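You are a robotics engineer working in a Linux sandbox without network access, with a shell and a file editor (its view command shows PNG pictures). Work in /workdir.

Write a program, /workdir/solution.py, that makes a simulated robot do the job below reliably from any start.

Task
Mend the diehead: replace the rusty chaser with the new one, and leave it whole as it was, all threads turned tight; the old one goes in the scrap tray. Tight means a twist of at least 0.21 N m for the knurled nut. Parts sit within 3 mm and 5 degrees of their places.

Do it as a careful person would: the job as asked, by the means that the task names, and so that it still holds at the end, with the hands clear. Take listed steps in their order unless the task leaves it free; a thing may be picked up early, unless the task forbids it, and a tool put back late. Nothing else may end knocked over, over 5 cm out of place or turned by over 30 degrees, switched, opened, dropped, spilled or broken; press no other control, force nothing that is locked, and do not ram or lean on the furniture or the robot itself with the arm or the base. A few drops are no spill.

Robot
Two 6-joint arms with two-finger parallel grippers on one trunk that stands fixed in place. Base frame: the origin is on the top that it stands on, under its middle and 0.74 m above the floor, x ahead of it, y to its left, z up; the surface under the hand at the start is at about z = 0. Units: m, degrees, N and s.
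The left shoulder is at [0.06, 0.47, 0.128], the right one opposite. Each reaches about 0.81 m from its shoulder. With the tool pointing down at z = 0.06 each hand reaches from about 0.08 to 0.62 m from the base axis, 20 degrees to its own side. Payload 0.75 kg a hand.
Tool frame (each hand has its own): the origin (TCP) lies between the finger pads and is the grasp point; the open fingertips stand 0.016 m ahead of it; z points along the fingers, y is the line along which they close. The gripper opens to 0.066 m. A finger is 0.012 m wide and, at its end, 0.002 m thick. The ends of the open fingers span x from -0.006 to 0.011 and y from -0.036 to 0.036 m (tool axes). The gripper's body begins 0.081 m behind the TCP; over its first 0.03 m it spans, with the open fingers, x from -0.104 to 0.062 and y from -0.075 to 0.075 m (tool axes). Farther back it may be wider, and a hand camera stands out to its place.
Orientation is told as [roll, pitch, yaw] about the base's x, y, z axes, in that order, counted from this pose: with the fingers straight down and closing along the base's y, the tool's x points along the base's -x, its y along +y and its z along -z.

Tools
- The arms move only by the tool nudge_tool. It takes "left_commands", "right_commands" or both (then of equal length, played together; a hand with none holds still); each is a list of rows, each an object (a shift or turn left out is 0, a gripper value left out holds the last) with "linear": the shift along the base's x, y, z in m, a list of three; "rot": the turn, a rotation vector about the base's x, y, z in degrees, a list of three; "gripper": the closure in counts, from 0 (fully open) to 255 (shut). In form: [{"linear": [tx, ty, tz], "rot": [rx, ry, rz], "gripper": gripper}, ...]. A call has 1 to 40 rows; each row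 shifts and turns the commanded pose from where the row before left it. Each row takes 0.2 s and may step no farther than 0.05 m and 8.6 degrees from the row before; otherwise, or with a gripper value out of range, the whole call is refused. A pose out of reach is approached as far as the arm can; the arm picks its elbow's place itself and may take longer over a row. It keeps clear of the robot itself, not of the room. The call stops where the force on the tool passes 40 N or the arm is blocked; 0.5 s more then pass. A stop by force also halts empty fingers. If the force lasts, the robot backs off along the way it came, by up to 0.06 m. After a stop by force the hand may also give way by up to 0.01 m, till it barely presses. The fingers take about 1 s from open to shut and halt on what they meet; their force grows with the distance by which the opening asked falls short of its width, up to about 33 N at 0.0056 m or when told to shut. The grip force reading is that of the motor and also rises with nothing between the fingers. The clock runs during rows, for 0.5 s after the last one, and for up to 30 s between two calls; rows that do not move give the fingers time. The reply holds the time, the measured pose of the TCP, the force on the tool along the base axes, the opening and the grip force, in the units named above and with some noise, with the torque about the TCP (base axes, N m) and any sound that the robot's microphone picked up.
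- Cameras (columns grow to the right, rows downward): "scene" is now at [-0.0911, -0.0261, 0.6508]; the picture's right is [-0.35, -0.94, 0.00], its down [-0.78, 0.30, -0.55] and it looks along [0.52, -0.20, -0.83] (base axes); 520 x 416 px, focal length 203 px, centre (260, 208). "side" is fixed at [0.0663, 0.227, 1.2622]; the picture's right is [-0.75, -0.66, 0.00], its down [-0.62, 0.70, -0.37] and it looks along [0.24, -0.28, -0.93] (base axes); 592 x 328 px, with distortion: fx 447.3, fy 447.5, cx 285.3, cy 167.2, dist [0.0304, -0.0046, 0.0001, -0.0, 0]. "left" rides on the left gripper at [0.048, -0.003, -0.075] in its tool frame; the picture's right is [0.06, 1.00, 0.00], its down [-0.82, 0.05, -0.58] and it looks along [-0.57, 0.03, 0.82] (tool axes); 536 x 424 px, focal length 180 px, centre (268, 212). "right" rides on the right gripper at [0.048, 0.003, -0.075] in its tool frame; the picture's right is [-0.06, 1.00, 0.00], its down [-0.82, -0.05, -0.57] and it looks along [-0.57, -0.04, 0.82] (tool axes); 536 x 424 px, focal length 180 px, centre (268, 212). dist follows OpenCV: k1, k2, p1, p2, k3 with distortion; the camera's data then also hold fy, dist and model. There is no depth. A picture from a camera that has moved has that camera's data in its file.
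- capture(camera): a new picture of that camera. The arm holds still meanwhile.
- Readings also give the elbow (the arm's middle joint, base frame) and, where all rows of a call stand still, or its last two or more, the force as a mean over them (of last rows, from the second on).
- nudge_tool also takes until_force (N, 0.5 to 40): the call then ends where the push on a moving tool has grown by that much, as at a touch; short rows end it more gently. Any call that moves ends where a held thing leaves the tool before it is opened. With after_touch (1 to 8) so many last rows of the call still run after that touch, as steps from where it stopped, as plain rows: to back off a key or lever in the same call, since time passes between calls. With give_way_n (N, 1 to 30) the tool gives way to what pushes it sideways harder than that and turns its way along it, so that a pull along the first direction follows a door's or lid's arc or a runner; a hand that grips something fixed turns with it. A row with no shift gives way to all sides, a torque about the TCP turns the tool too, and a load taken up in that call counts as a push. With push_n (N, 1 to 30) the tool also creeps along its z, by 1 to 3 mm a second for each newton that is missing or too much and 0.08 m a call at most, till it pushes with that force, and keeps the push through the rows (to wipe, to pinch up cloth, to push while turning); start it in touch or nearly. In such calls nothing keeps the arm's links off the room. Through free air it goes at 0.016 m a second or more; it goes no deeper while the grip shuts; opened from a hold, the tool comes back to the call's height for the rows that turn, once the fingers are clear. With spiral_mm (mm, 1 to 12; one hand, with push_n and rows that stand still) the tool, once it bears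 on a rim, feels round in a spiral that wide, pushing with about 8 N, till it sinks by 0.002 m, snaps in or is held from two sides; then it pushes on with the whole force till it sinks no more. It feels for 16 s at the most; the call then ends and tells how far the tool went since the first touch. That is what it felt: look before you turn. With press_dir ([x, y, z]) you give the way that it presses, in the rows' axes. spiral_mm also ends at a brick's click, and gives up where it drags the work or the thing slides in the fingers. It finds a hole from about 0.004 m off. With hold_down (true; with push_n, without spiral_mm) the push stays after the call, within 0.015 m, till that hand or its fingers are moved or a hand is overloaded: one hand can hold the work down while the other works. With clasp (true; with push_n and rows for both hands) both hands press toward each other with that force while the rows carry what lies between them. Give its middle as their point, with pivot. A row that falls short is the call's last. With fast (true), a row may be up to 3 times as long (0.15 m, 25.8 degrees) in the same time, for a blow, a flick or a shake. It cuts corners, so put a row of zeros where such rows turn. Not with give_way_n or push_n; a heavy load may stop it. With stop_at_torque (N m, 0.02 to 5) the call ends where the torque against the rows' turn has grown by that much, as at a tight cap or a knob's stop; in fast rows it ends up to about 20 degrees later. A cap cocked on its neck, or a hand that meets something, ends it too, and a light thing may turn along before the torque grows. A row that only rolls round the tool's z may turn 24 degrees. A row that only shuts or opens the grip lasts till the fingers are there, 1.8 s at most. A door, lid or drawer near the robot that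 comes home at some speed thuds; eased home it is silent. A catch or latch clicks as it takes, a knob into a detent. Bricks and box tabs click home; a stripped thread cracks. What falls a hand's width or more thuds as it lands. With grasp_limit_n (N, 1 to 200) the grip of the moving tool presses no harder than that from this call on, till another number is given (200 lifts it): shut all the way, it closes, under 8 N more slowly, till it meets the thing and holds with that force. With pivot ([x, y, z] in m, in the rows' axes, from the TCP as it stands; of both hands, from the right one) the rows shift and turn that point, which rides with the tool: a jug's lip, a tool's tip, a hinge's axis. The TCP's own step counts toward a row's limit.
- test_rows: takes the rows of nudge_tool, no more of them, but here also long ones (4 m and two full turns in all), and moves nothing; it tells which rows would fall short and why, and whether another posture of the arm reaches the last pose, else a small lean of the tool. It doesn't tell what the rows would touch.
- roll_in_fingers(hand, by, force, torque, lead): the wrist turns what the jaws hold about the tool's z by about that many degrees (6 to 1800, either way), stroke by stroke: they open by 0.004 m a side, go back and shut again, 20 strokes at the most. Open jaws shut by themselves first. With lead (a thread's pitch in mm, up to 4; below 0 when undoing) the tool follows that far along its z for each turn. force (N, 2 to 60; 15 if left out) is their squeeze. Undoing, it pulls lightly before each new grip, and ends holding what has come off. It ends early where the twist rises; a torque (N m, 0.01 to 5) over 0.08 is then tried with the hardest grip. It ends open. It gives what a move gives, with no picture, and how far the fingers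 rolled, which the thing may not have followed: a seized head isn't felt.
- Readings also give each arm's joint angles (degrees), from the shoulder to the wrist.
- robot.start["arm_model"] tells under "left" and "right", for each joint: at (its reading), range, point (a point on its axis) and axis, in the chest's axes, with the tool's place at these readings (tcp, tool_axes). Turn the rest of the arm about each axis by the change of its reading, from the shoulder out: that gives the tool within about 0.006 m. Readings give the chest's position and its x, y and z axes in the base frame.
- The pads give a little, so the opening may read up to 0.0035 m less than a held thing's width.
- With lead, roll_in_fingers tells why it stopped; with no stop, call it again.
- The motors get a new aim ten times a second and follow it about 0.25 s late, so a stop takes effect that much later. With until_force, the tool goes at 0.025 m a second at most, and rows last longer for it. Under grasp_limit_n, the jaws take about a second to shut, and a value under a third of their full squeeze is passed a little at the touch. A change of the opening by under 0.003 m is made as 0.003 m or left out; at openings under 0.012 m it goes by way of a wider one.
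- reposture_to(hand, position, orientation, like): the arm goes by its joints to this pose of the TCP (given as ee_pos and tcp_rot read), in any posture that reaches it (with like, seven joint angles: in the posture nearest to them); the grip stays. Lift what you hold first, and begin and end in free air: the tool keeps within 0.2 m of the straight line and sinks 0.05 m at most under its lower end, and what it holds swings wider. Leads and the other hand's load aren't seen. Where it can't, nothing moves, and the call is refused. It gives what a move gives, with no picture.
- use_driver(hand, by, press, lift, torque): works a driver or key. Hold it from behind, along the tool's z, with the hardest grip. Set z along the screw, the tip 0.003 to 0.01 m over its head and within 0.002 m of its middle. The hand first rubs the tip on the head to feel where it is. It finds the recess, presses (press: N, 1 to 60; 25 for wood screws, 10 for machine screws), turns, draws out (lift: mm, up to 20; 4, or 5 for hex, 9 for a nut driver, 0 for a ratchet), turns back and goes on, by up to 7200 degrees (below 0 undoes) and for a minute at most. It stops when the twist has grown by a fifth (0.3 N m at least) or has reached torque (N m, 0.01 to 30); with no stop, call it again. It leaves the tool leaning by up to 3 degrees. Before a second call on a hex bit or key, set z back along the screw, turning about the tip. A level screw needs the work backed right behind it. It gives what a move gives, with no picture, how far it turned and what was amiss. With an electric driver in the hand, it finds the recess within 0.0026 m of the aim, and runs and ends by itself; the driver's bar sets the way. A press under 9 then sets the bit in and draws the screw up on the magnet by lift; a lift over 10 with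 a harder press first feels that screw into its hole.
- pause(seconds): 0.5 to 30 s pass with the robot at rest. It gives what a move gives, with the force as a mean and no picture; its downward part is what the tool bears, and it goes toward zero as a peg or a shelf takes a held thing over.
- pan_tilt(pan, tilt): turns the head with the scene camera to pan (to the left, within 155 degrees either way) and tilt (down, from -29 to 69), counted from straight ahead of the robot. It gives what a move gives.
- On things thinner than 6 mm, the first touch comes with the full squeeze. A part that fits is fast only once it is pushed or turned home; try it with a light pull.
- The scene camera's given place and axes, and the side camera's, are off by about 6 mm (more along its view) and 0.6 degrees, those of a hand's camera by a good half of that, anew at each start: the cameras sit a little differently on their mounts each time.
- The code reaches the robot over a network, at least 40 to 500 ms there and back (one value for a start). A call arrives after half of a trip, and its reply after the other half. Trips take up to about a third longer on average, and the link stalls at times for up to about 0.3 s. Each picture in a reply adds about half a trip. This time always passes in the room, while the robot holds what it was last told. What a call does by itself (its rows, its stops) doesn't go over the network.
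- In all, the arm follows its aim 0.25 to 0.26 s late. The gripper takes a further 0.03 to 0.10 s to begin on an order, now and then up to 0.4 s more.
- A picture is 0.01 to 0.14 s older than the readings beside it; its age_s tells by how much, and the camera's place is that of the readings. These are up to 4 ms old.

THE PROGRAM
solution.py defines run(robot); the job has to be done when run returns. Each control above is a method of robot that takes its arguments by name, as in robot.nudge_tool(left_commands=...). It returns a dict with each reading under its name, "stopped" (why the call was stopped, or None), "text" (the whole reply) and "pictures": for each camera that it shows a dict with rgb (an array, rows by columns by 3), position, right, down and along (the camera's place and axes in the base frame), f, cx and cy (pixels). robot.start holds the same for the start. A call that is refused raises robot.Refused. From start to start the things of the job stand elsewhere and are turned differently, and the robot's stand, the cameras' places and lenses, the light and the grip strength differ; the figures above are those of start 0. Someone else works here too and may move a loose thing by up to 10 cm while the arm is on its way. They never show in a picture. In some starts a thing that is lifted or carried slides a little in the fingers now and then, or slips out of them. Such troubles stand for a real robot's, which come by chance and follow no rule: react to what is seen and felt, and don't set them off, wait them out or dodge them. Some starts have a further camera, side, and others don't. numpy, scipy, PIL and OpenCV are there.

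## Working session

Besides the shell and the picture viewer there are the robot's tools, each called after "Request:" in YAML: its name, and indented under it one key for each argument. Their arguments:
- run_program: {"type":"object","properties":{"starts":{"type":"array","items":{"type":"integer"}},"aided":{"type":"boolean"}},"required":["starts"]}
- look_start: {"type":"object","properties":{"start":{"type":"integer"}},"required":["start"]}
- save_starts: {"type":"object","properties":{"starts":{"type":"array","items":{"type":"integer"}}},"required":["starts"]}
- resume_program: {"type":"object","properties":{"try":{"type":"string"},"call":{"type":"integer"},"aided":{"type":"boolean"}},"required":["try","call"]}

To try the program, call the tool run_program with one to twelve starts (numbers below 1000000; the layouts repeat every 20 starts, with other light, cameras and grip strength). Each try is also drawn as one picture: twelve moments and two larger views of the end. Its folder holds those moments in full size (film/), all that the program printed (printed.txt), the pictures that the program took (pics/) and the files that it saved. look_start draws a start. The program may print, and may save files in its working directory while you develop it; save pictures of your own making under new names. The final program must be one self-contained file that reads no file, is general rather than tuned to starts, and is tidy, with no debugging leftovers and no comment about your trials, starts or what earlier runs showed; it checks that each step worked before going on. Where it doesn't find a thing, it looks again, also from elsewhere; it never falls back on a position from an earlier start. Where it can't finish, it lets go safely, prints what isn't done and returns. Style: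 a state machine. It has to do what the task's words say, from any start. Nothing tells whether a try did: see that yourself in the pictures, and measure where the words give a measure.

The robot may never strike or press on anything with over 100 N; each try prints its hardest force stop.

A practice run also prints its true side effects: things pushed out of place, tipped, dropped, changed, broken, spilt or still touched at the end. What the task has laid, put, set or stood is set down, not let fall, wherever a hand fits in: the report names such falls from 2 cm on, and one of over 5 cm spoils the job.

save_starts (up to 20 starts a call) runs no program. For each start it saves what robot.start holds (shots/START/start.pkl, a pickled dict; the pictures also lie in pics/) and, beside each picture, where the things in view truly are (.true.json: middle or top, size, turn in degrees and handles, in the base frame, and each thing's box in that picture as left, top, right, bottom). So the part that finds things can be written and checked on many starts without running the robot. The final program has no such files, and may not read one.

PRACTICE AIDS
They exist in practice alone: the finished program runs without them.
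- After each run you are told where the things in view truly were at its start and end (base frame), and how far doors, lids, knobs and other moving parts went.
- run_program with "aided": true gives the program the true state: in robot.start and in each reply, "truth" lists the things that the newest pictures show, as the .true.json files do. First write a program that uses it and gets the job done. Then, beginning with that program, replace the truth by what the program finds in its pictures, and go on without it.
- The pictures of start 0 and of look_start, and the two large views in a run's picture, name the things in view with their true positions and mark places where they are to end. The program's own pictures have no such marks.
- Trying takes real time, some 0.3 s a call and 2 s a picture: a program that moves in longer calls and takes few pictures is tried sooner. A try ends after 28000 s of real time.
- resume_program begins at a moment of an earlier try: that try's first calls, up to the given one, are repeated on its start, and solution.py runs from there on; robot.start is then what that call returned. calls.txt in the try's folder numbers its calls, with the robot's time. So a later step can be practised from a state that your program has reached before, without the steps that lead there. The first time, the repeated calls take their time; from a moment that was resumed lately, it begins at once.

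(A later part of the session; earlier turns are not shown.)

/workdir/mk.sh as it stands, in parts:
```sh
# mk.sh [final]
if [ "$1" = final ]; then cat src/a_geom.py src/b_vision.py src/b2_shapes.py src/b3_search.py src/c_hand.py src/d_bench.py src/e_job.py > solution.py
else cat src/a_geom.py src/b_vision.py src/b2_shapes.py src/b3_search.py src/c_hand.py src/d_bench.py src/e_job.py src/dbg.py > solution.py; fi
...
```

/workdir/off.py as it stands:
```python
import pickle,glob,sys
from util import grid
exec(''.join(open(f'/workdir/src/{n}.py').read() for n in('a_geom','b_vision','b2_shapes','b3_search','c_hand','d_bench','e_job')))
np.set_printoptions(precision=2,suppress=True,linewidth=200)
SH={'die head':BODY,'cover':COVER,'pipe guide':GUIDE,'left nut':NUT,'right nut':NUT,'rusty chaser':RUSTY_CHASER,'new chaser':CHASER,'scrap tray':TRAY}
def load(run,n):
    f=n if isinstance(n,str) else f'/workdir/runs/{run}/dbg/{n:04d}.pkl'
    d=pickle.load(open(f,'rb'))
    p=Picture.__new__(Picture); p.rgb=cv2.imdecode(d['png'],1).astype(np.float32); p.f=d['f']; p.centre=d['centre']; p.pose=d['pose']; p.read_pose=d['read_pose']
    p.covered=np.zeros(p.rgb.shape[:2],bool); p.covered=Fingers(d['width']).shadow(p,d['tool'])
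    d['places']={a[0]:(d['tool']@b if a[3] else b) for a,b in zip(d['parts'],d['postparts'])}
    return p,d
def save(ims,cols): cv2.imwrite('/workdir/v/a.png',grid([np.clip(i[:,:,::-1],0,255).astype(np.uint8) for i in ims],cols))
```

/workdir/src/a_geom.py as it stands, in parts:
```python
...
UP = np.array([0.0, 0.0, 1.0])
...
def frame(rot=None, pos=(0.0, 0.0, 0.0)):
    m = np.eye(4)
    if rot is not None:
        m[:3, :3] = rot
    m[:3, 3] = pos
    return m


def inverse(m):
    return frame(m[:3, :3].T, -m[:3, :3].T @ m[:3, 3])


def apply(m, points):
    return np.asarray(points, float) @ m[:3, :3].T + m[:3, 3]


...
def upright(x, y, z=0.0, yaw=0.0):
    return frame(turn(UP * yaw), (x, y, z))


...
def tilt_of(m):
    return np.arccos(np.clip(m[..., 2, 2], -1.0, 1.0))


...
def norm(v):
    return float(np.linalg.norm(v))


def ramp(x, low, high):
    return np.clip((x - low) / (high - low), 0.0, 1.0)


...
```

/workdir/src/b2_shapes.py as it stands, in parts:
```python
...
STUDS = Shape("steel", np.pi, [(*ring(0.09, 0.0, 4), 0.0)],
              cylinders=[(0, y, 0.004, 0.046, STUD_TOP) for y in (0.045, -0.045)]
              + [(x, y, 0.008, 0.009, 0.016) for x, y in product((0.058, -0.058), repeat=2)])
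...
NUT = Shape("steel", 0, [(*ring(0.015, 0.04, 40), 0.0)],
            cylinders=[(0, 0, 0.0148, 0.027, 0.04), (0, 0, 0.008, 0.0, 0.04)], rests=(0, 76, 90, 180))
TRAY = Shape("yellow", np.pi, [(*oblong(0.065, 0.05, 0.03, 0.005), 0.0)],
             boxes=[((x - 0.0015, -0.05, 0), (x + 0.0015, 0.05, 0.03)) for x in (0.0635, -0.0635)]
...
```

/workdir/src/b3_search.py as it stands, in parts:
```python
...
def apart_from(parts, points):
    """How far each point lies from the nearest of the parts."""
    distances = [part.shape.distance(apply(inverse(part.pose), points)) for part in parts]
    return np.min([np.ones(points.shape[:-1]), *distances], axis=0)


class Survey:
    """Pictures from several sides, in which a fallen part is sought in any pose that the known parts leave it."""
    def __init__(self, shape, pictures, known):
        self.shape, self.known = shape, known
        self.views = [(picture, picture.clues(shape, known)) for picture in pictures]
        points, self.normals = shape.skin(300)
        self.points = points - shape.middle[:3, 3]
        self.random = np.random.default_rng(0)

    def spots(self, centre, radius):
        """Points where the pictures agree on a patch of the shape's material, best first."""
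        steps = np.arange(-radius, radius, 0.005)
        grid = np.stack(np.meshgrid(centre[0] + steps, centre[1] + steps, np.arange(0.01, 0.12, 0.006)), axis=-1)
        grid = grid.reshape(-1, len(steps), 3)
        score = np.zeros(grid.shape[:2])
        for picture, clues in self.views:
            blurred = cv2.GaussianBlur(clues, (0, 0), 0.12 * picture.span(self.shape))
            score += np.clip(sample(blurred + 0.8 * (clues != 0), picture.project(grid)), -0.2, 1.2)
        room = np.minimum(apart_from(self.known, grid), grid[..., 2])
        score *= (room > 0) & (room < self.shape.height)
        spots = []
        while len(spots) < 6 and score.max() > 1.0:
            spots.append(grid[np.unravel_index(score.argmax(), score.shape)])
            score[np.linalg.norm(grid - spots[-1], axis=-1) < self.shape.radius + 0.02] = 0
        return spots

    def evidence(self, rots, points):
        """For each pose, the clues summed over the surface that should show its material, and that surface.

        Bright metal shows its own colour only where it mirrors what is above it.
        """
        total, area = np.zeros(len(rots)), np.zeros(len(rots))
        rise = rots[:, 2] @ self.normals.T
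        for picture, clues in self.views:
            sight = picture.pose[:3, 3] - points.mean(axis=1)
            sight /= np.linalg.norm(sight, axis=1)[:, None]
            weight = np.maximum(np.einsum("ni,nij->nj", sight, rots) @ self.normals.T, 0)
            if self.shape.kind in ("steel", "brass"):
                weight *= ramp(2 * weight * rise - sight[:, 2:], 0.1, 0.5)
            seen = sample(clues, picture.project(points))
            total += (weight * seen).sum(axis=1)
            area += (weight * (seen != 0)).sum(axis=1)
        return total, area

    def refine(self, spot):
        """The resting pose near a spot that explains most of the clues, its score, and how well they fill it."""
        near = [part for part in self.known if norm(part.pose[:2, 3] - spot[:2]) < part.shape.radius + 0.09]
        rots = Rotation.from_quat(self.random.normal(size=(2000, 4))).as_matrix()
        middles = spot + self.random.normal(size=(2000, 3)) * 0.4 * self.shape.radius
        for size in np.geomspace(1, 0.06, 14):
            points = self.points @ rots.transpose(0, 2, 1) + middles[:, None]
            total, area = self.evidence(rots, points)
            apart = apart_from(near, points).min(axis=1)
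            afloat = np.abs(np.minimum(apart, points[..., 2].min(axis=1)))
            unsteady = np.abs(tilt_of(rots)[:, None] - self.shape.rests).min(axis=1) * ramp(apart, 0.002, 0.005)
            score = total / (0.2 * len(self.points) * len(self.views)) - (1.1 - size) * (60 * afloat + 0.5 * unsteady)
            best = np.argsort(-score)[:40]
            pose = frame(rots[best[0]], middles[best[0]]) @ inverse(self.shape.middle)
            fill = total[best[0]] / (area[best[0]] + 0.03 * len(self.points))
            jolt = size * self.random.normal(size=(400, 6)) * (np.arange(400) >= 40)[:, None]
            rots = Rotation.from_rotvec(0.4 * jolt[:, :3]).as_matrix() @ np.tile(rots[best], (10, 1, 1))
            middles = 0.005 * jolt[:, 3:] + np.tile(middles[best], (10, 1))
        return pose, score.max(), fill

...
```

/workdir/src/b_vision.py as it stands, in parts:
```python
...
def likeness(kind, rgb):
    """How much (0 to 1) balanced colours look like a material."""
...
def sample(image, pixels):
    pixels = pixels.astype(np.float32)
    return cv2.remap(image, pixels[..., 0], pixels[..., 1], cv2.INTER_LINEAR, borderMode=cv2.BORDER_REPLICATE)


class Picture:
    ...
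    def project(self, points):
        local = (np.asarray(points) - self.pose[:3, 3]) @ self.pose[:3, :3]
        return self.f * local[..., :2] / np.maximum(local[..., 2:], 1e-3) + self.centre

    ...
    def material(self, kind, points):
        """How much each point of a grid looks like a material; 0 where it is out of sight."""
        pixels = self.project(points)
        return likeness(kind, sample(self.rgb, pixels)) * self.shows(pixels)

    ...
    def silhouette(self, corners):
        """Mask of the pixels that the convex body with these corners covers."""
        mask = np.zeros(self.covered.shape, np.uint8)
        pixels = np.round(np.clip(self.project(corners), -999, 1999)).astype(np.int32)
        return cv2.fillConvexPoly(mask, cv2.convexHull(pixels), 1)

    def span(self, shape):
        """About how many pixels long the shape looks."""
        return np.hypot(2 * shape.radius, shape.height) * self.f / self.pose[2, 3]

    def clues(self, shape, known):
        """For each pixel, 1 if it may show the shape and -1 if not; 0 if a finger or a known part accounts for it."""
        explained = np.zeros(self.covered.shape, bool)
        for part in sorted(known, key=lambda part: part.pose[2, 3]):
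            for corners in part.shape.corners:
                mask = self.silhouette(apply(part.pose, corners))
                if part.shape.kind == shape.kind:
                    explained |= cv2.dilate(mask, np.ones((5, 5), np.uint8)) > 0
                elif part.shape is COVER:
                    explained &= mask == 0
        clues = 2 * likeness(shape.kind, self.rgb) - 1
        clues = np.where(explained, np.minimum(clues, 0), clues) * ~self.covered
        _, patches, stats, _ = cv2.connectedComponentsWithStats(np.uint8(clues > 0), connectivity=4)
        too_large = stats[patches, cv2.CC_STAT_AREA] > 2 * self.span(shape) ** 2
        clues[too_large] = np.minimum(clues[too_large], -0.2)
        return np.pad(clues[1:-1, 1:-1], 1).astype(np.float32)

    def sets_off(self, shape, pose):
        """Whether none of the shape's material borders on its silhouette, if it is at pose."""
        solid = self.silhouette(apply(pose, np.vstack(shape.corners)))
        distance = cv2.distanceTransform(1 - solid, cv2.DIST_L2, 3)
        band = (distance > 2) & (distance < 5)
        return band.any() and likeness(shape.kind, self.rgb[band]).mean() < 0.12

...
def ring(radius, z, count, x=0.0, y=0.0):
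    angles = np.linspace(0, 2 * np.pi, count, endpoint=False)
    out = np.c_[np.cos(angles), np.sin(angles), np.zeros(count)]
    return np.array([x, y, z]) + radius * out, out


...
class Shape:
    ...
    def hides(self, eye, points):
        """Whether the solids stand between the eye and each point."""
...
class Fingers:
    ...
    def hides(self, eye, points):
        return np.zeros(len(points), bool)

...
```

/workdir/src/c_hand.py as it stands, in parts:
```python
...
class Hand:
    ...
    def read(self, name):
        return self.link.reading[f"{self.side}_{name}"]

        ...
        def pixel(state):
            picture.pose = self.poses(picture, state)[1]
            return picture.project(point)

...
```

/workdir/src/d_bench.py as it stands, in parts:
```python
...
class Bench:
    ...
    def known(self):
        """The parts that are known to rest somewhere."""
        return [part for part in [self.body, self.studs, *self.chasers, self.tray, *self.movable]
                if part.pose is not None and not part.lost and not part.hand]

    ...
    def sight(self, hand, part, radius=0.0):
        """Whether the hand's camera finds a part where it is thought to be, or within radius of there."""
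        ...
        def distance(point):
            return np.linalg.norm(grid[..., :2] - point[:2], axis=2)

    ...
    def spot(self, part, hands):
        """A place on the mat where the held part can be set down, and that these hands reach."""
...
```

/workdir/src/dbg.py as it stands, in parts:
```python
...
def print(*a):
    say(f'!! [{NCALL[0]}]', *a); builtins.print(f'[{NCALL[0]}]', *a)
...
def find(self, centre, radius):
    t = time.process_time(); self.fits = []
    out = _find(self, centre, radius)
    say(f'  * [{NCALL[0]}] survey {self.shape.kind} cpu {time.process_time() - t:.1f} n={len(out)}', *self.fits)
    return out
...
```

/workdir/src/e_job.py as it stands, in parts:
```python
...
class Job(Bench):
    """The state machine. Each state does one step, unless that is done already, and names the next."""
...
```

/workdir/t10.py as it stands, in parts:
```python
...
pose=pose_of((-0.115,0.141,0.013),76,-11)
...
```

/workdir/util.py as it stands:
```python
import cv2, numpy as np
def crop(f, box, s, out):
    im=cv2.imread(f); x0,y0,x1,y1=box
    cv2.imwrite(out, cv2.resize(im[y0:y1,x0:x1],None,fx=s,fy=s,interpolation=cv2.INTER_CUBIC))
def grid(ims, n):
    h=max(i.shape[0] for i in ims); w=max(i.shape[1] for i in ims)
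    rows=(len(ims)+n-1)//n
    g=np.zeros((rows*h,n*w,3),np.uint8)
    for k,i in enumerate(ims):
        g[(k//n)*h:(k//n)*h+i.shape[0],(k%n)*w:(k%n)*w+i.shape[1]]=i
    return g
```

View /workdir/v/a.png

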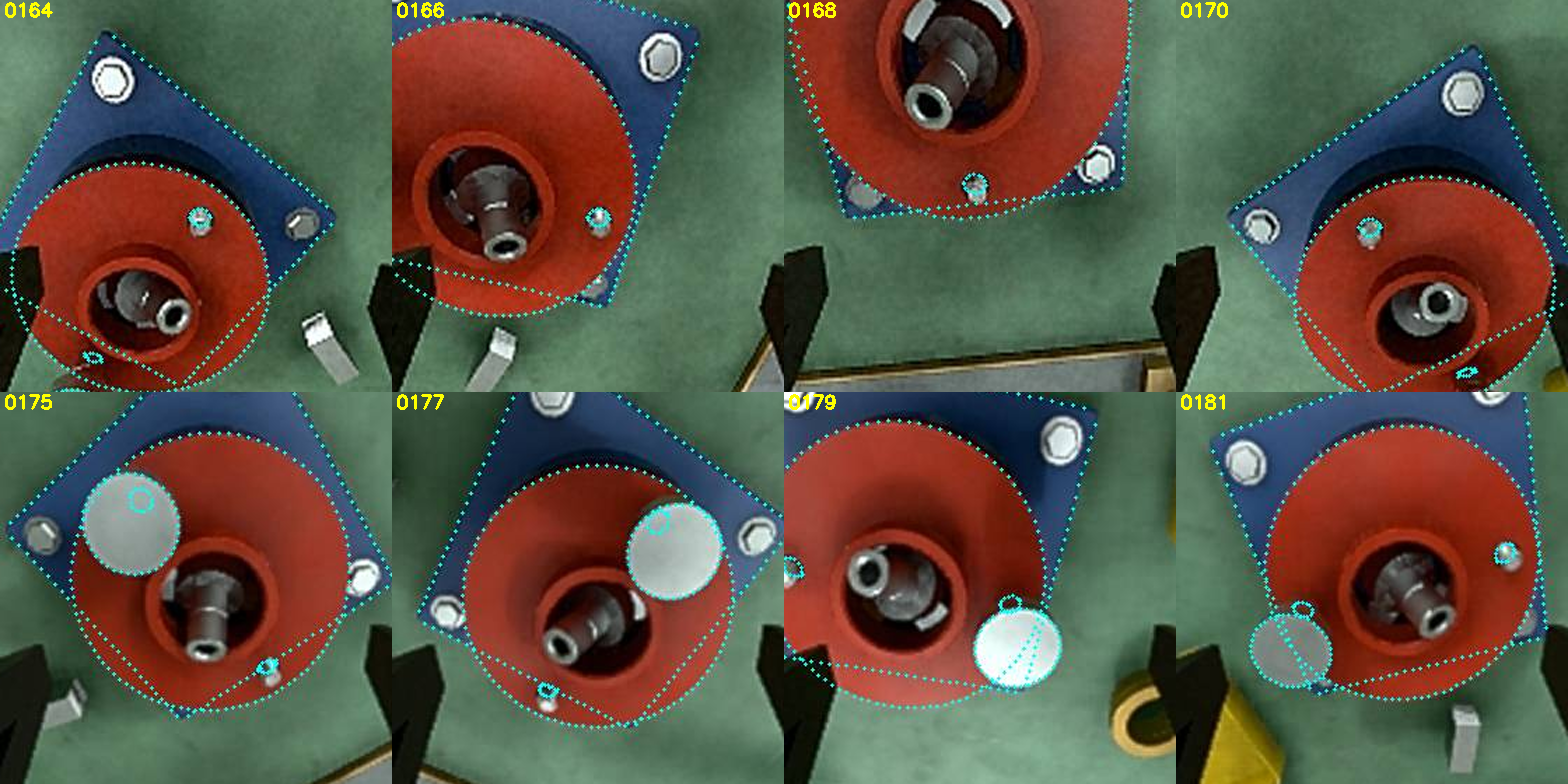

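```bash
cd /workdir && python3 - <<'E'
import re
def sub(f,a,b,n=1):
    s=open(f).read(); assert a in s,(f,a); open(f,'w').write(s.replace(a,b,n))
f='src/b3_search.py'
sub(f,'''        rots = Rotation.from_quat(self.random.normal(size=(2000, 4))).as_matrix()
        middles = spot + self.random.normal(size=(2000, 3)) * 0.4 * self.shape.radius
''','''        rots = Rotation.from_quat(self.random.normal(size=(3000, 4))).as_matrix()
        seen = self.random.choice(self.points, len(rots)) * self.random.uniform(size=(len(rots), 1))
        middles = spot - np.einsum("nij,nj->ni", rots, seen)
''')
E
cat > t12.py <<'E'
from off import *
import time
st=pickle.load(open('shots/0/start.pkl','rb'))
class R: start=st; Refused=Exception
job=Job(R); job.nuts[0].lost=True; job.guide.pose=upright(0.289-.357,-0.165+.017); job.new.pose=upright(0.124,0.012,0,np.radians(-18))
for ns in ([164,166,168,170,172],[175,177,179,181,183],[187,189,191,193,195],[197,199,201,203,205],[209,211,213,215,217],[219,221,223,225,227]):
    pics=[load('025_start17',n)[0] for n in ns]
    t=time.time(); S=Survey(NUT,pics,job.known())
    out=[(sp,)+S.refine(sp) for sp in S.spots(np.array([0,0,.07]),0.025)]
    print(round(time.time()-t),[f'{(sp*1000).round(0)} -> {((p@NUT.middle)[:3,3]*1000).round(0)} t{np.degrees(tilt_of(p)):.0f} s{s:.2f} f{f:.2f}' for sp,p,s,f in out])
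E
python3 t12.py
```

```text
9 ['[-5.  0. 70.] -> [ 5.  3. 70.] t151 s0.24 f0.28', '[ -5. -15.  34.] -> [-3. -0. 48.] t16 s0.19 f0.27', '[ 10.  15. 100.] -> [-1.  3. 79.] t41 s0.06 f0.20']
9 ['[-5.  0. 64.] -> [ 3.  2. 51.] t11 s0.19 f0.24', '[  5.   5. 100.] -> [ 3.  6. 69.] t72 s0.13 f0.46', '[ 5.  0. 28.] -> [ 1.  5. 51.] t21 s0.19 f0.25']
9 ['[-5.  0. 70.] -> [ 3.  6. 69.] t67 s0.08 f0.42', '[  5.   0. 106.] -> [ 3.  3. 88.] t143 s0.06 f0.22', '[ 5.  0. 34.] -> [ 7. -1. 52.] t16 s0.11 f0.14']
9 ['[-5.  0. 70.] -> [ 3.  6. 68.] t67 s0.11 f0.46', '[ 10.   5. 106.] -> [ 3.  5. 71.] t66 s0.09 f0.47', '[ 5.  0. 34.] -> [ 6. -2. 52.] t11 s0.15 f0.19']
12 ['[-5.  0. 70.] -> [-3.  4. 66.] t72 s0.08 f0.44', '[-10.   0.  34.] -> [ 1.  3. 51.] t19 s0.11 f0.14', '[ 10.   5. 106.] -> [-0.  2. 86.] t57 s0.05 f0.30', '[20. -5. 10.] -> [ 1.  2. 28.] t135 s-0.05 f-0.14']
12 ['[-5.  0. 70.] -> [ 3.  6. 70.] t66 s0.10 f0.47', '[-10.   0.  34.] -> [-0.  4. 52.] t20 s0.12 f0.16', '[ 10.   5. 106.] -> [ 1.  2. 92.] t143 s0.08 f0.19', '[20. -5. 10.] -> [-1.  2. 27.] t137 s-0.05 f-0.28']
```

```bash
cd /workdir && cat > t13.py <<'E'
from off import *
st=pickle.load(open('shots/0/start.pkl','rb'))
class R: start=st; Refused=Exception
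job=Job(R); job.nuts[0].lost=True; job.guide.pose=upright(0.289-.357,-0.165+.017); job.new.pose=upright(0.124,0.012,0,np.radians(-18))
z=np.array([-0.35,-0.37,-0.857]); z/=norm(z); rot=Rotation.align_vectors([z],[UP])[0].as_matrix()
true=frame(rot,(0.004,0.004,0.070))@inverse(NUT.middle)
ims=[]
for ns in ([164,166,168,170,172],[197,199,201,203,205]):
    pics=[load('025_start17',n)[0] for n in ns]
    S=Survey(NUT,pics,job.known())
    pts=(S.points@rot.T+(0.004,0.004,0.07))[None]
    tot,area=S.evidence(rot[None],pts); print(tot/(0.2*300*5),tot/(area+9),apart_from(job.known(),pts).min())
    row=[];row2=[]
    for p,c in S.views:
        u=p.project(np.array([0.004,0.004,0.07])).astype(int)
        cut=lambda im: cv2.resize(im[u[1]-30:u[1]+30,u[0]-30:u[0]+30],None,fx=5,fy=5,interpolation=cv2.INTER_NEAREST)
        row.append(cut(p.rgb)*1.4); row2.append(cut(np.dstack([(c+1)*127]*3)))
    ims+=row+row2
save(ims,5)
E
python3 t13.py
```

```text
[0.15] [0.18] -5.8755832409974895e-05
[0.12] [0.2] -5.8755832409974895e-05
```

View /workdir/v/a.png

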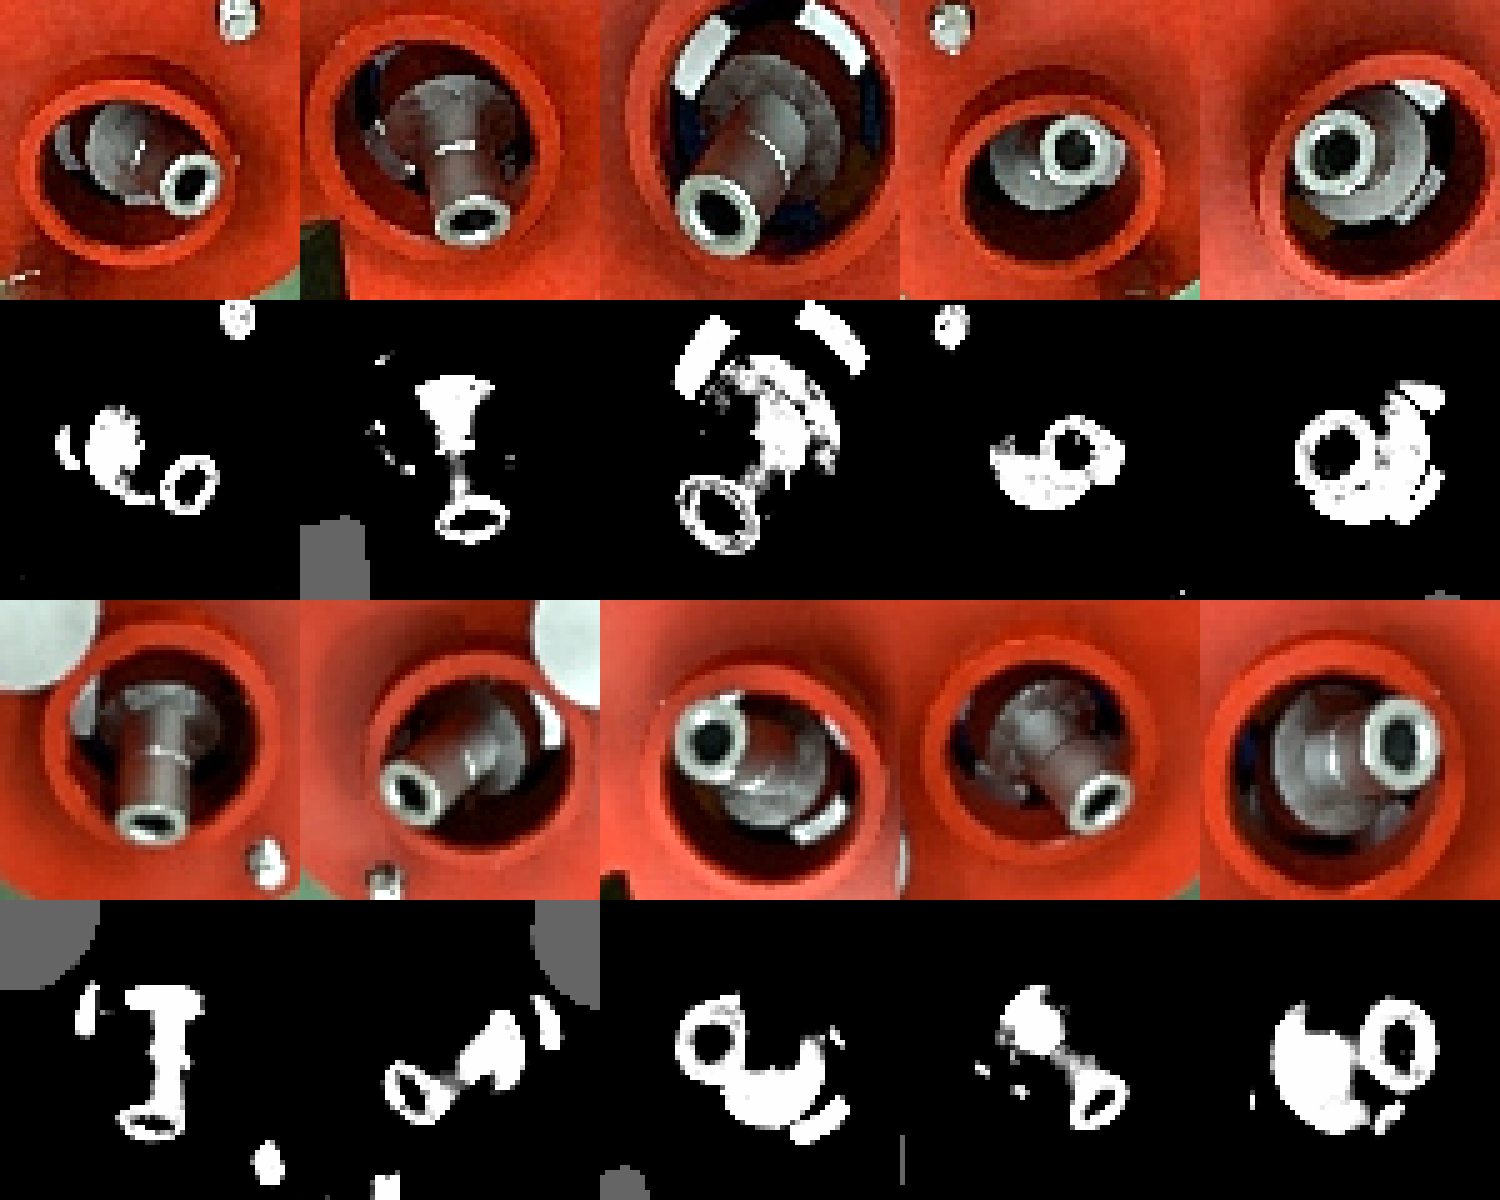

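```bash
cd /workdir && cat > ed.py <<'E'
def sub(f,a,b,n=1):
    f='/workdir/src/'+f+'.py'; s=open(f).read(); assert a in s,(f,a); open(f,'w').write(s.replace(a,b,n))
def between(f,a,b,new):
    f='/workdir/src/'+f+'.py'; s=open(f).read(); i=s.index(a); j=s.index(b,i); open(f,'w').write(s[:i]+new+s[j:])
E
python3 - <<'E'
from ed import *
between('b_vision','    def clues(self','    def sets_off','''    def relief(self, parts):
        """For each pixel, the height at which it meets one of the parts (else 0), and that part's material."""
        eye, pixels = self.pose[:3, 3], np.dstack(np.indices(self.covered.shape)[::-1])
        rays = np.dstack([(pixels - self.centre) / self.f, np.ones(self.covered.shape)]) @ self.pose[:3, :3].T
        heights, kinds = np.zeros(self.covered.shape, np.float32), np.full(self.covered.shape, "", object)
        for part in parts:
            corners = apply(part.pose, np.vstack(part.shape.corners))
            mask = (self.silhouette(corners) > 0) & (rays[..., 2] < -0.1)
            levels = np.arange(corners[:, 2].max() - 0.0003, corners[:, 2].min(), -0.0015)
            points = eye + (rays[mask] / rays[mask][:, 2:])[:, None] * (levels - eye[2])[:, None]
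            tops = np.zeros_like(heights)
            tops[mask] = (levels * (part.shape.distance(apply(inverse(part.pose), points)) < 0)).max(axis=1)
            kinds[tops > heights] = part.shape.kind
            heights = np.maximum(heights, tops)
        return heights, kinds

    def clues(self, shape, known):
        """For each pixel, above 0 if it may show the shape and below if not, and the height of what may hide it.

        The clue is 0 where a finger or a known part accounts for the pixel.
        """
        heights, kinds = self.relief(known)
        explained = cv2.dilate(np.uint8(kinds == shape.kind), np.ones((5, 5), np.uint8)) > 0
        clues = 1.6 * likeness(shape.kind, self.rgb) - 0.6
        clues = np.where(explained, np.minimum(clues, 0), clues) * ~self.covered
        _, patches, stats, _ = cv2.connectedComponentsWithStats(np.uint8(clues > 0), connectivity=4)
        too_large = stats[patches, cv2.CC_STAT_AREA] > 2 * self.span(shape) ** 2
        clues[too_large] = np.minimum(clues[too_large], -0.2)
        return np.dstack([np.pad(clues[1:-1, 1:-1], 1), heights]).astype(np.float32)

''')
sub('b3_search','''            blurred = cv2.GaussianBlur(clues, (0, 0), 0.12 * picture.span(self.shape))
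            score += np.clip(sample(blurred + 0.8 * (clues != 0), picture.project(grid)), -0.2, 1.2)
''','''            blurred = cv2.GaussianBlur(clues[..., 0], (0, 0), 0.12 * picture.span(self.shape))
            score += np.clip(sample(blurred + 0.4 * (clues[..., 0] != 0), picture.project(grid)), -0.2, 0.9)
''')
sub('b3_search','score.max() > 1.0','score.max() > 0.8')
sub('b3_search','''            seen = sample(clues, picture.project(points))
''','''            seen, hidden_below = np.moveaxis(sample(clues, picture.project(points)), -1, 0)
            seen = seen * (points[..., 2] > hidden_below - 0.003)
''')
sub('b2_shapes','''(0, 0, 0.008, 0.0, 0.04)], rests=(0, 76, 90, 180))''','''(0, 0, 0.008, 0.0, 0.04)],
            slots=[(STUDS, upright(0, -0.045, -0.066))], rests=(0, 76, 90, 180))''')
E
cat > t12.py <<'E'
from off import *
import time
from multiprocessing import Pool
st=pickle.load(open('shots/0/start.pkl','rb'))
class R: start=st; Refused=Exception
job=Job(R); job.nuts[0].lost=True; job.guide.pose=upright(0.289-.357,-0.165+.017); job.new.pose=upright(0.124,0.012,0,np.radians(-18))
def one(ns):
    pics=[load('025_start17',n)[0] for n in ns]
    t=time.time(); S=Survey(NUT,pics,job.known()); t1=time.time()-t
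    out=[(sp,)+S.refine(sp) for sp in S.spots(np.array([0,0,.07]),0.025)]
    return (round(t1,1),round(time.time()-t),[f'{(sp*1000).round(0)} -> {((p@NUT.middle)[:3,3]*1000).round(0)} t{np.degrees(tilt_of(p)):.0f} s{s:.2f} f{f:.2f}' for sp,p,s,f in out])
for o in Pool(4).map(one,([164,166,168,170,172],[175,177,179,181,183],[187,189,191,193,195],[197,199,201,203,205],[209,211,213,215,217],[219,221,223,225,227])): print(*o)
E
nproc; python3 t12.py; cat t10.py
```

```text
2
3.6 27 ['[-5.  0. 64.] -> [-8.  0. 61.] t53 s0.06 f0.39', '[ 0. -5. 28.] -> [ 3.  2. 24.] t171 s0.16 f0.31', '[ 10.  10. 100.] -> [ 6.  7. 79.] t128 s0.02 f0.11']
3.2 26 ['[-5.  0. 64.] -> [-8. -1. 61.] t56 s0.06 f0.44', '[ 5.  0. 28.] -> [-3.  1. 37.] t169 s0.22 f0.28', '[  5.  10. 100.] -> [10.  7. 84.] t127 s0.05 f0.20']
2.2 23 ['[-5.  0. 64.] -> [-5. -0. 61.] t57 s0.04 f0.31', '[  5.  10. 100.] -> [-1.  0. 91.] t144 s0.04 f0.09', '[ 5.  0. 28.] -> [-2.  2. 38.] t168 s0.15 f0.19']
3.4 24 ['[-5.  0. 64.] -> [-6.  0. 61.] t57 s0.04 f0.27', '[10.  0. 28.] -> [-2.  0. 39.] t171 s0.16 f0.20', '[  5.  10. 100.] -> [10.  7. 83.] t130 s0.04 f0.21']
2.8 10 ['[-5.  0. 64.] -> [-6.  0. 60.] t54 s0.05 f0.39', '[  5.   5. 100.] -> [ 8.  6. 82.] t128 s0.02 f0.10']
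2.8 14 ['[-5.  0. 64.] -> [-5.  0. 60.] t55 s0.06 f0.37', '[  5.  10. 100.] -> [ 4.  7. 80.] t126 s0.04 f0.17', '[ 5. -5. 28.] -> [-3.  1. 37.] t172 s0.17 f0.21']
from t9 import *
L=[load('024_start7',n) for n in (420,422,424,426,428)]
def pose_of(c,tilt,head): return frame(turn((0,0,np.radians(head)))@turn((0,np.radians(tilt),0)),c)@inverse(NUT.middle)
pose=pose_of((-0.115,0.141,0.013),76,-11)
pts,nr=NUT.skin(3000); W=apply(pose,pts); N=nr@pose[:3,:3].T
Z=[];C=[]
for p,d in L:
    v=p.pose[:3,3]-W; v/=np.linalg.norm(v,axis=1)[:,None]; c=(v*N).sum(1); mz=2*c*N[:,2]-v[:,2]
    cl=sample(p.clues(NUT,base),p.project(W)[None])[0]; ok=(c>0.2)&(cl!=0)
    Z+=list(mz[ok]); C+=list(cl[ok])
Z=np.array(Z);C=np.array(C)
print([(round(a,1),round(C[(Z>a)&(Z<a+0.1)].mean(),2)) for a in np.arange(-0.5,1,0.1)])
ims=[]
for p,_ in L[:3]:
    u=p.project((pose@NUT.middle)[:3,3]); im=cv2.resize(cv2.getRectSubPix(p.rgb,(60,60),(float(u[0]),float(u[1]))),None,fx=7,fy=7,interpolation=cv2.INTER_CUBIC)
    im=255*(np.clip(im,0,255)/255)**0.7
    for c in (ring(0.008,0,24)[0],ring(0.0145,0.026,32)[0],ring(0.0145,0.04,32)[0]):
        for v in p.project(apply(pose,c)): cv2.circle(im,tuple(np.round((v-u+30)*7-.5).astype(int)),1,(255,0,255),-1)
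    ims.append(im)
save(ims,3)
```

```bash
cd /workdir && cat > t13.py <<'E'
from off import *
st=pickle.load(open('shots/0/start.pkl','rb'))
class R: start=st; Refused=Exception
job=Job(R); job.nuts[0].lost=True; job.guide.pose=upright(0.289-.357,-0.165+.017); job.new.pose=upright(0.124,0.012,0,np.radians(-18))
z=np.array([-0.35,-0.37,-0.857]); z/=norm(z); rot=Rotation.align_vectors([z],[UP])[0].as_matrix()
true=frame(rot,(0.004,0.004,0.070))@inverse(NUT.middle)
ims=[]
for ns in ([164,166,168,170,172],[197,199,201,203,205]):
    pics=[load('025_start17',n)[0] for n in ns]
    S=Survey(NUT,pics,job.known())
    pts=(S.points@rot.T+(0.004,0.004,0.07))[None]
    tot,area=S.evidence(rot[None],pts); print(tot/(0.2*300*5),tot/(area+9),apart_from(job.known(),pts).min())
    row=[];row2=[]
    for p,c in S.views:
        u=p.project(np.array([0.004,0.004,0.07])).astype(int)
        cut=lambda im: cv2.resize(im[u[1]-30:u[1]+30,u[0]-30:u[0]+30],None,fx=4,fy=4,interpolation=cv2.INTER_NEAREST)
        im=cut(p.rgb)*1.4
        for cc in (ring(0.008,0,24)[0],ring(0.0145,0.027,32)[0]):
            for v in p.project(apply(true,cc)): cv2.circle(im,tuple(np.round((v-u+30.5)*4-.5).astype(int)),1,(255,0,255),-1)
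        row.append(im); row2.append(cut(np.dstack([(c[...,0]+0.6)*160,(c[...,0]+0.6)*160,c[...,1]*2500])))
    ims+=row+row2
save(ims,5)
E
python3 t13.py
```

```text
[-0.] [-0.] -5.8755832409974895e-05
[-0.01] [-0.01] -5.8755832409974895e-05
```

View /workdir/v/a.png

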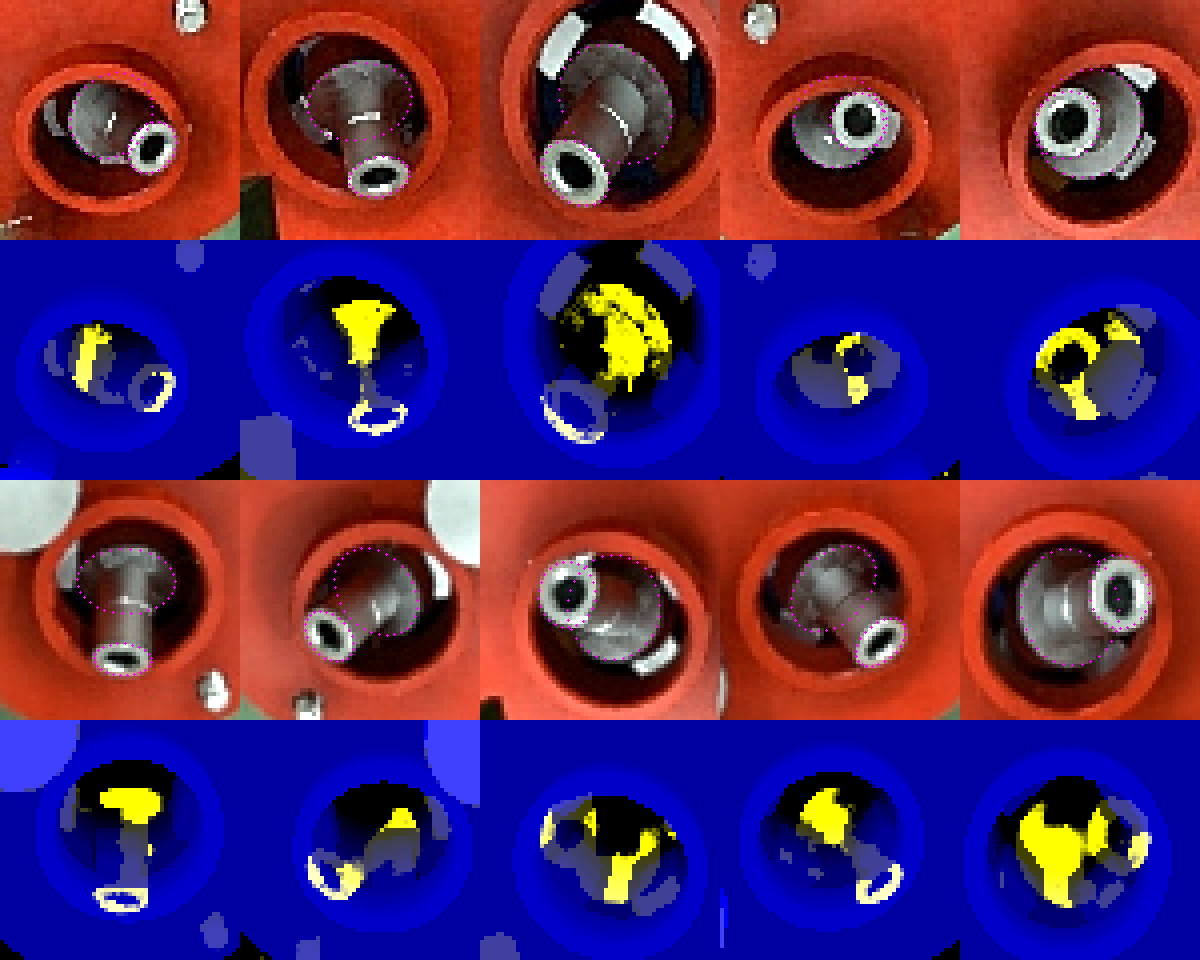

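```bash
cd /workdir && python3 - <<'E'
from ed import *
sub('b_vision','''        explained = cv2.dilate(np.uint8(kinds == shape.kind), np.ones((5, 5), np.uint8)) > 0
''','''        level = heights == cv2.dilate(heights, np.ones((3, 3), np.uint8))
        explained = cv2.dilate(np.uint8(level & (kinds == shape.kind)), np.ones((5, 5), np.uint8)) > 0
''')
sub('b_vision','a finger or a known part accounts','a finger or the top of a known part accounts')
E
sed -i 's/Pool(4)/Pool(2)/' t12.py; python3 t13.py; python3 t12.py
```

```text
[0.22] [0.29] -5.8755832409974895e-05
[0.12] [0.2] -5.8755832409974895e-05
1.4 12 ['[-5.  0. 64.] -> [-3.  0. 53.] t173 s0.29 f0.34', '[10. 15. 94.] -> [ 7.  4. 75.] t145 s0.10 f0.22', '[ 0. -5. 28.] -> [-2.  0. 53.] t174 s0.29 f0.34']
1.4 12 ['[-5.  0. 64.] -> [-2.  1. 48.] t170 s0.33 f0.36', '[ 10.   5. 100.] -> [ 4.  2. 76.] t159 s0.18 f0.20', '[ 5.  0. 28.] -> [-2. -1. 46.] t172 s0.33 f0.38']
1.3 12 ['[-5.  0. 70.] -> [-12.  -0.  55.] t84 s0.14 f0.43', '[ 5.  0. 34.] -> [-2.  1. 47.] t174 s0.26 f0.29', '[ 10.   0. 106.] -> [-1.  0. 90.] t144 s0.11 f0.28']
1.4 12 ['[-5.  0. 70.] -> [-0. 10. 56.] t79 s0.19 f0.50', '[ 5.  0. 34.] -> [-2. -1. 49.] t172 s0.30 f0.33', '[ 10.   0. 106.] -> [ 5.  2. 76.] t159 s0.18 f0.20']
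1.3 13 ['[-5.  0. 70.] -> [-2. -0. 48.] t173 s0.30 f0.35', '[-10.   0.  34.] -> [-2.  1. 45.] t172 s0.31 f0.37', '[ 10.   0. 106.] -> [ 2.  3. 87.] t57 s0.05 f0.19']
1.5 16 ['[-5.  0. 70.] -> [-12.   0.  56.] t81 s0.17 f0.46', '[-10.   0.  34.] -> [-2.  1. 48.] t168 s0.29 f0.32', '[  0.  10. 106.] -> [ 0.  2. 91.] t142 s0.12 f0.26', '[ 15. -10.  10.] -> [-2.  0. 43.] t168 s0.27 f0.32']
```

```bash
cd /workdir && python3 - <<'E'
from ed import *
sub('b_vision','''        clues = 1.6 * likeness(shape.kind, self.rgb) - 0.6
''','''        other = np.max([likeness(kind, self.rgb) for kind in ("red", "blue", "mat", "dark") if kind != shape.kind], axis=0)
        own = likeness(shape.kind, self.rgb)
        clues = own - (1 - own) * (0.1 + 0.7 * other)
''')
sub('b3_search','''        self.random = np.random.default_rng(0)
''','''        self.random = np.random.default_rng(0)
        self.sights = Rotation.from_quat(self.random.normal(size=(600, 4))).apply(UP)
        self.exposed = np.array([~shape.hides(points + 0.02 * sight, points + 0.0005 * self.normals) for sight in self.sights])
''')
sub('b3_search','''            sight /= np.linalg.norm(sight, axis=1)[:, None]
            weight = np.maximum(np.einsum("ni,nij->nj", sight, rots) @ self.normals.T, 0)
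''','''            distance = np.linalg.norm(sight, axis=1)[:, None]
            sight /= distance
            local = np.einsum("ni,nij->nj", sight, rots)
            weight = np.maximum(local @ self.normals.T, 0) * self.exposed[np.argmax(local @ self.sights.T, axis=1)]
''')
E
python3 t13.py; python3 t12.py
```

```text
[0.23] [0.39] -5.8755832409974895e-05
[0.13] [0.26] -5.8755832409974895e-05
1.6 17 ['[-5.  0. 70.] -> [ 5.  4. 67.] t156 s0.31 f0.43', '[ 0. -5. 34.] -> [-3. -5. 39.] t18 s0.22 f0.32', '[ 10.  15. 100.] -> [ 5.  4. 68.] t154 s0.32 f0.45']
1.6 17 ['[-5.  0. 64.] -> [ 4.  3. 52.] t13 s0.28 f0.35', '[ 10.   5. 100.] -> [ 3.  5. 69.] t71 s0.13 f0.46', '[ 5.  0. 28.] -> [-1. -4. 43.] t13 s0.26 f0.35']
1.5 16 ['[-5.  0. 70.] -> [ -2. -11.  53.] t90 s0.16 f0.40', '[ 5.  0. 34.] -> [ 2.  2. 48.] t11 s0.21 f0.27', '[ 10.   0. 106.] -> [ 3.  6. 69.] t68 s0.09 f0.43']
1.4 16 ['[-5.  0. 70.] -> [-1. 11. 55.] t84 s0.19 f0.48', '[ 5.  0. 34.] -> [-1.  3. 46.] t15 s0.25 f0.33', '[ 10.   0. 106.] -> [ 4.  6. 81.] t122 s0.11 f0.32']
1.5 15 ['[-5.  0. 70.] -> [-1. 12. 53.] t92 s0.17 f0.44', '[-10.   0.  34.] -> [ 4. -2. 53.] t20 s0.16 f0.22', '[ 10.   0. 106.] -> [ 1.  3. 83.] t55 s0.07 f0.22']
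1.6 17 ['[-5.  0. 70.] -> [-15.   1.  54.] t87 s0.15 f0.44', '[10. -5. 34.] -> [ 1. -1. 50.] t3 s0.21 f0.28', '[ 10.   0. 106.] -> [ 1.  3. 84.] t56 s0.08 f0.26']
```

```bash
cd /workdir && python3 - <<'E'
from ed import *
between('b3_search','    def refine(self','    def find(self','''    def unrest(self, rots, points, near):
        """How far each pose is from one at rest: sunk into something, afloat, unsupported or off balance."""
        apart, lowered = (apart_from(near, points - drop * UP).min(axis=1) for drop in (0.0, 0.004))
        floor = points[..., 2].min(axis=1)
        clear = np.minimum(apart, floor)
        support = clear - np.minimum(lowered, floor - 0.004)
        askew = np.abs(tilt_of(rots)[:, None] - self.shape.rests).min(axis=1) * ramp(apart, 0.002, 0.005)
        return 60 * np.abs(clear) + 0.2 * ramp(-support, -0.0015, 0.0) + 0.5 * askew

    def refine(self, spot):
        """The resting pose near a spot that explains most of the clues, its score, and how well they fill it.

        Random poses are bred for a while, the best of each band of tilt among themselves.
        """
        near = [part for part in self.known if norm(part.pose[:2, 3] - spot[:2]) < part.shape.radius + 0.09]
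        rots = Rotation.from_quat(self.random.normal(size=(3000, 4))).as_matrix()
        seen = self.random.choice(self.points, len(rots)) * self.random.uniform(size=(len(rots), 1))
        middles = spot - np.einsum("nij,nj->ni", rots, seen)
        for size in np.geomspace(1, 0.06, 18):
            points = self.points @ rots.transpose(0, 2, 1) + middles[:, None]
            total, area = self.evidence(rots, points)
            score = total / (0.2 * len(self.points) * len(self.views)) - (1.1 - size) * self.unrest(rots, points, near)
            order = np.argsort(-score)
            pose = frame(rots[order[0]], middles[order[0]]) @ inverse(self.shape.middle)
            fill = total[order[0]] / (area[order[0]] + 0.03 * len(self.points))
            bands = np.digitize(tilt_of(rots[order]), np.radians([25, 60, 115, 160]))
            best = np.concatenate([order[bands == band][:8] for band in range(5)])
            brood = np.tile(best, 12)
            jolt = size * self.random.normal(size=(len(brood), 6)) * (np.arange(len(brood)) >= len(best))[:, None]
            rots = Rotation.from_rotvec(0.3 * jolt[:, :3]).as_matrix() @ rots[brood]
            middles = middles[brood] + 0.005 * jolt[:, 3:]
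        return pose, score.max(), fill

''')
E
python3 t12.py
```

```text
1.6 32 ['[-5.  0. 70.] -> [ 5.  4. 69.] t153 s0.26 f0.37', '[ 0. -5. 34.] -> [-2. -4. 23.] t16 s0.15 f0.25', '[ 10.  15. 100.] -> [ 5.  5. 73.] t159 s0.21 f0.28']
1.5 32 ['[-5.  0. 64.] -> [ 2.  5. 52.] t18 s0.27 f0.35', '[ 10.   5. 100.] -> [ 6.  2. 76.] t158 s0.19 f0.28', '[ 5.  0. 28.] -> [-1.  1. 47.] t15 s0.25 f0.33']
1.6 32 ['[-5.  0. 70.] -> [ 2.  5. 51.] t18 s0.19 f0.25', '[ 5.  0. 34.] -> [ 3. -4. 51.] t11 s0.22 f0.29', '[ 10.   0. 106.] -> [ 2.  1. 86.] t61 s0.03 f0.19']
1.6 32 ['[-5.  0. 70.] -> [ 4. -4. 51.] t11 s0.23 f0.31', '[ 5.  0. 34.] -> [ 7. -0. 53.] t19 s0.24 f0.32', '[ 10.   0. 106.] -> [-3. -4. 86.] t53 s0.05 f0.31']
1.6 32 ['[-5.  0. 70.] -> [-0.  1. 48.] t14 s0.20 f0.26', '[-10.   0.  34.] -> [-2. -1. 47.] t15 s0.19 f0.26', '[ 10.   0. 106.] -> [ 6.  8. 84.] t115 s0.08 f0.25']
1.6 31 ['[-5.  0. 70.] -> [ 6. -1. 53.] t14 s0.22 f0.29', '[10. -5. 34.] -> [ 5. -2. 51.] t11 s0.23 f0.29', '[ 10.   0. 106.] -> [ 7.  1. 78.] t159 s0.12 f0.18']
```

```bash
cd /workdir && cat t9.py; python3 - <<'E'
from ed import *
between('b3_search','''            if self.shape.kind in ("steel", "brass"):''','''            total +=''','''            seen, hidden_below = np.moveaxis(sample(clues, picture.project(points)), -1, 0)
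            seen = seen * (points[..., 2] > hidden_below - 0.003)
            if self.shape.kind in ("steel", "brass"):
                mirrors = ramp(2 * weight * rise - sight[:, 2:], 0.1, 0.5)
                weight *= np.maximum(mirrors, np.where(seen > 0, MP, MN))
''')
E
cat > t13.py <<'E'
from off import *
import off
st=pickle.load(open('shots/0/start.pkl','rb'))
class R: start=st; Refused=Exception
job=Job(R); job.nuts[0].lost=True; job.guide.pose=upright(0.289-.357,-0.165+.017); job.new.pose=upright(0.124,0.012,0,np.radians(-18))
z=np.array([-0.35,-0.37,-0.857]); z/=norm(z); rot=Rotation.align_vectors([z],[UP])[0].as_matrix()
rng=np.random.default_rng(0)
def local(S,rot,mid,s=1):
    rots=Rotation.from_rotvec(rng.normal(size=(300,3))*0.07*s).as_matrix()@rot; m=mid+rng.normal(size=(300,3))*0.001*s
    pts=S.points@rots.transpose(0,2,1)+m[:,None]
    tot,area=S.evidence(rots,pts); return tot.max()/300
for ns in ([164,166,168,170,172],[175,177,179,181,183],[197,199,201,203,205],[219,221,223,225,227]):
    S=Survey(NUT,[load('025_start17',n)[0] for n in ns],job.known())
    out=[]
    for off.MP,off.MN in ((0,0),(0.5,0),(1,0),(0.5,0.15),(1,0.3)):
        out.append((round(local(S,rot,np.array([.004,.004,.07])),2),round(local(S,np.eye(3),np.array([.003,0,.051]),3),2)))
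    print(*[f'{a:.2f}/{b:.2f}' for a,b in out])
E
python3 t13.py
```

```text
from off import *
import time
def P(sh,pose):
    p=Part('x',sh); p.pose=pose; return p
base=[P(BODY,np.eye(4)),P(STUDS,np.eye(4)),P(COVER,upright(0,0,0.06))]
def show(run,ns,known,centre,shape=NUT,name='knurled nut',radius=0.16):
    L=[load(run,n) for n in ns]; pics=[l[0] for l in L]; d=L[0][1]
    t0=time.time(); S=Survey(shape,pics,known); F=S.find(centre,radius)
    o=[t['centre'] for t in pickle.load(open(sorted(glob.glob(f'runs/{run}/dbg/*.pkl'))[0],'rb'))['truth'] if t['name']=='die head cover'][0]
    print(run,'%.1fs'%(time.time()-t0),[((np.array(t['centre'])-[o[0],o[1],0])*1000,t['tilt']) for t in d['truth'] if t['name']==name])
    for sc,fill,ap,pose in F: print('   %.2f fill %.2f apart %.1f'%(sc,fill,ap),((pose@shape.middle)[:3,3]*1000).round(),'tilt %.0f head %.0f'%(np.degrees(np.arccos(pose[2,2])),np.degrees(heading(pose[:2,2]))))
    ims=[]; pose=F[0][3]
    for p in pics[:5]:
        u=p.project((pose@shape.middle)[:3,3]); im=cv2.resize(cv2.getRectSubPix(p.rgb,(80,80),(float(u[0]),float(u[1]))),None,fx=3,fy=3,interpolation=cv2.INTER_CUBIC)
        for c in shape.corners:
            for v in p.project(apply(pose,c)): cv2.circle(im,tuple(np.round((v-u+40)*3-.5).astype(int)),1,(255,0,255),-1)
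        ims.append(im)
    return ims+[ims[0]*0]*(5-len(ims))
if __name__=='__main__':
    ims=show('024_start7',(420,422,424,426,428),base,(-0.021,0.127))
    ims+=show('024_start1',(513,515,517,519,521),base+[P(NUT,upright(0,0.045,0.066))],(-0.204,-0.246))
    ims+=show('023_start17',(144,146,149,151,153),base+[P(NUT,upright(0,-0.045,0.066))],(0,0.045))
    save(ims,5)
0.24/0.19 0.27/0.20 0.37/0.26 0.26/0.20 0.32/0.22
0.20/0.19 0.30/0.23 0.44/0.31 0.25/0.21 0.37/0.25
0.21/0.18 0.28/0.17 0.43/0.28 0.24/0.15 0.34/0.22
0.16/0.13 0.24/0.16 0.39/0.26 0.22/0.14 0.32/0.21
```

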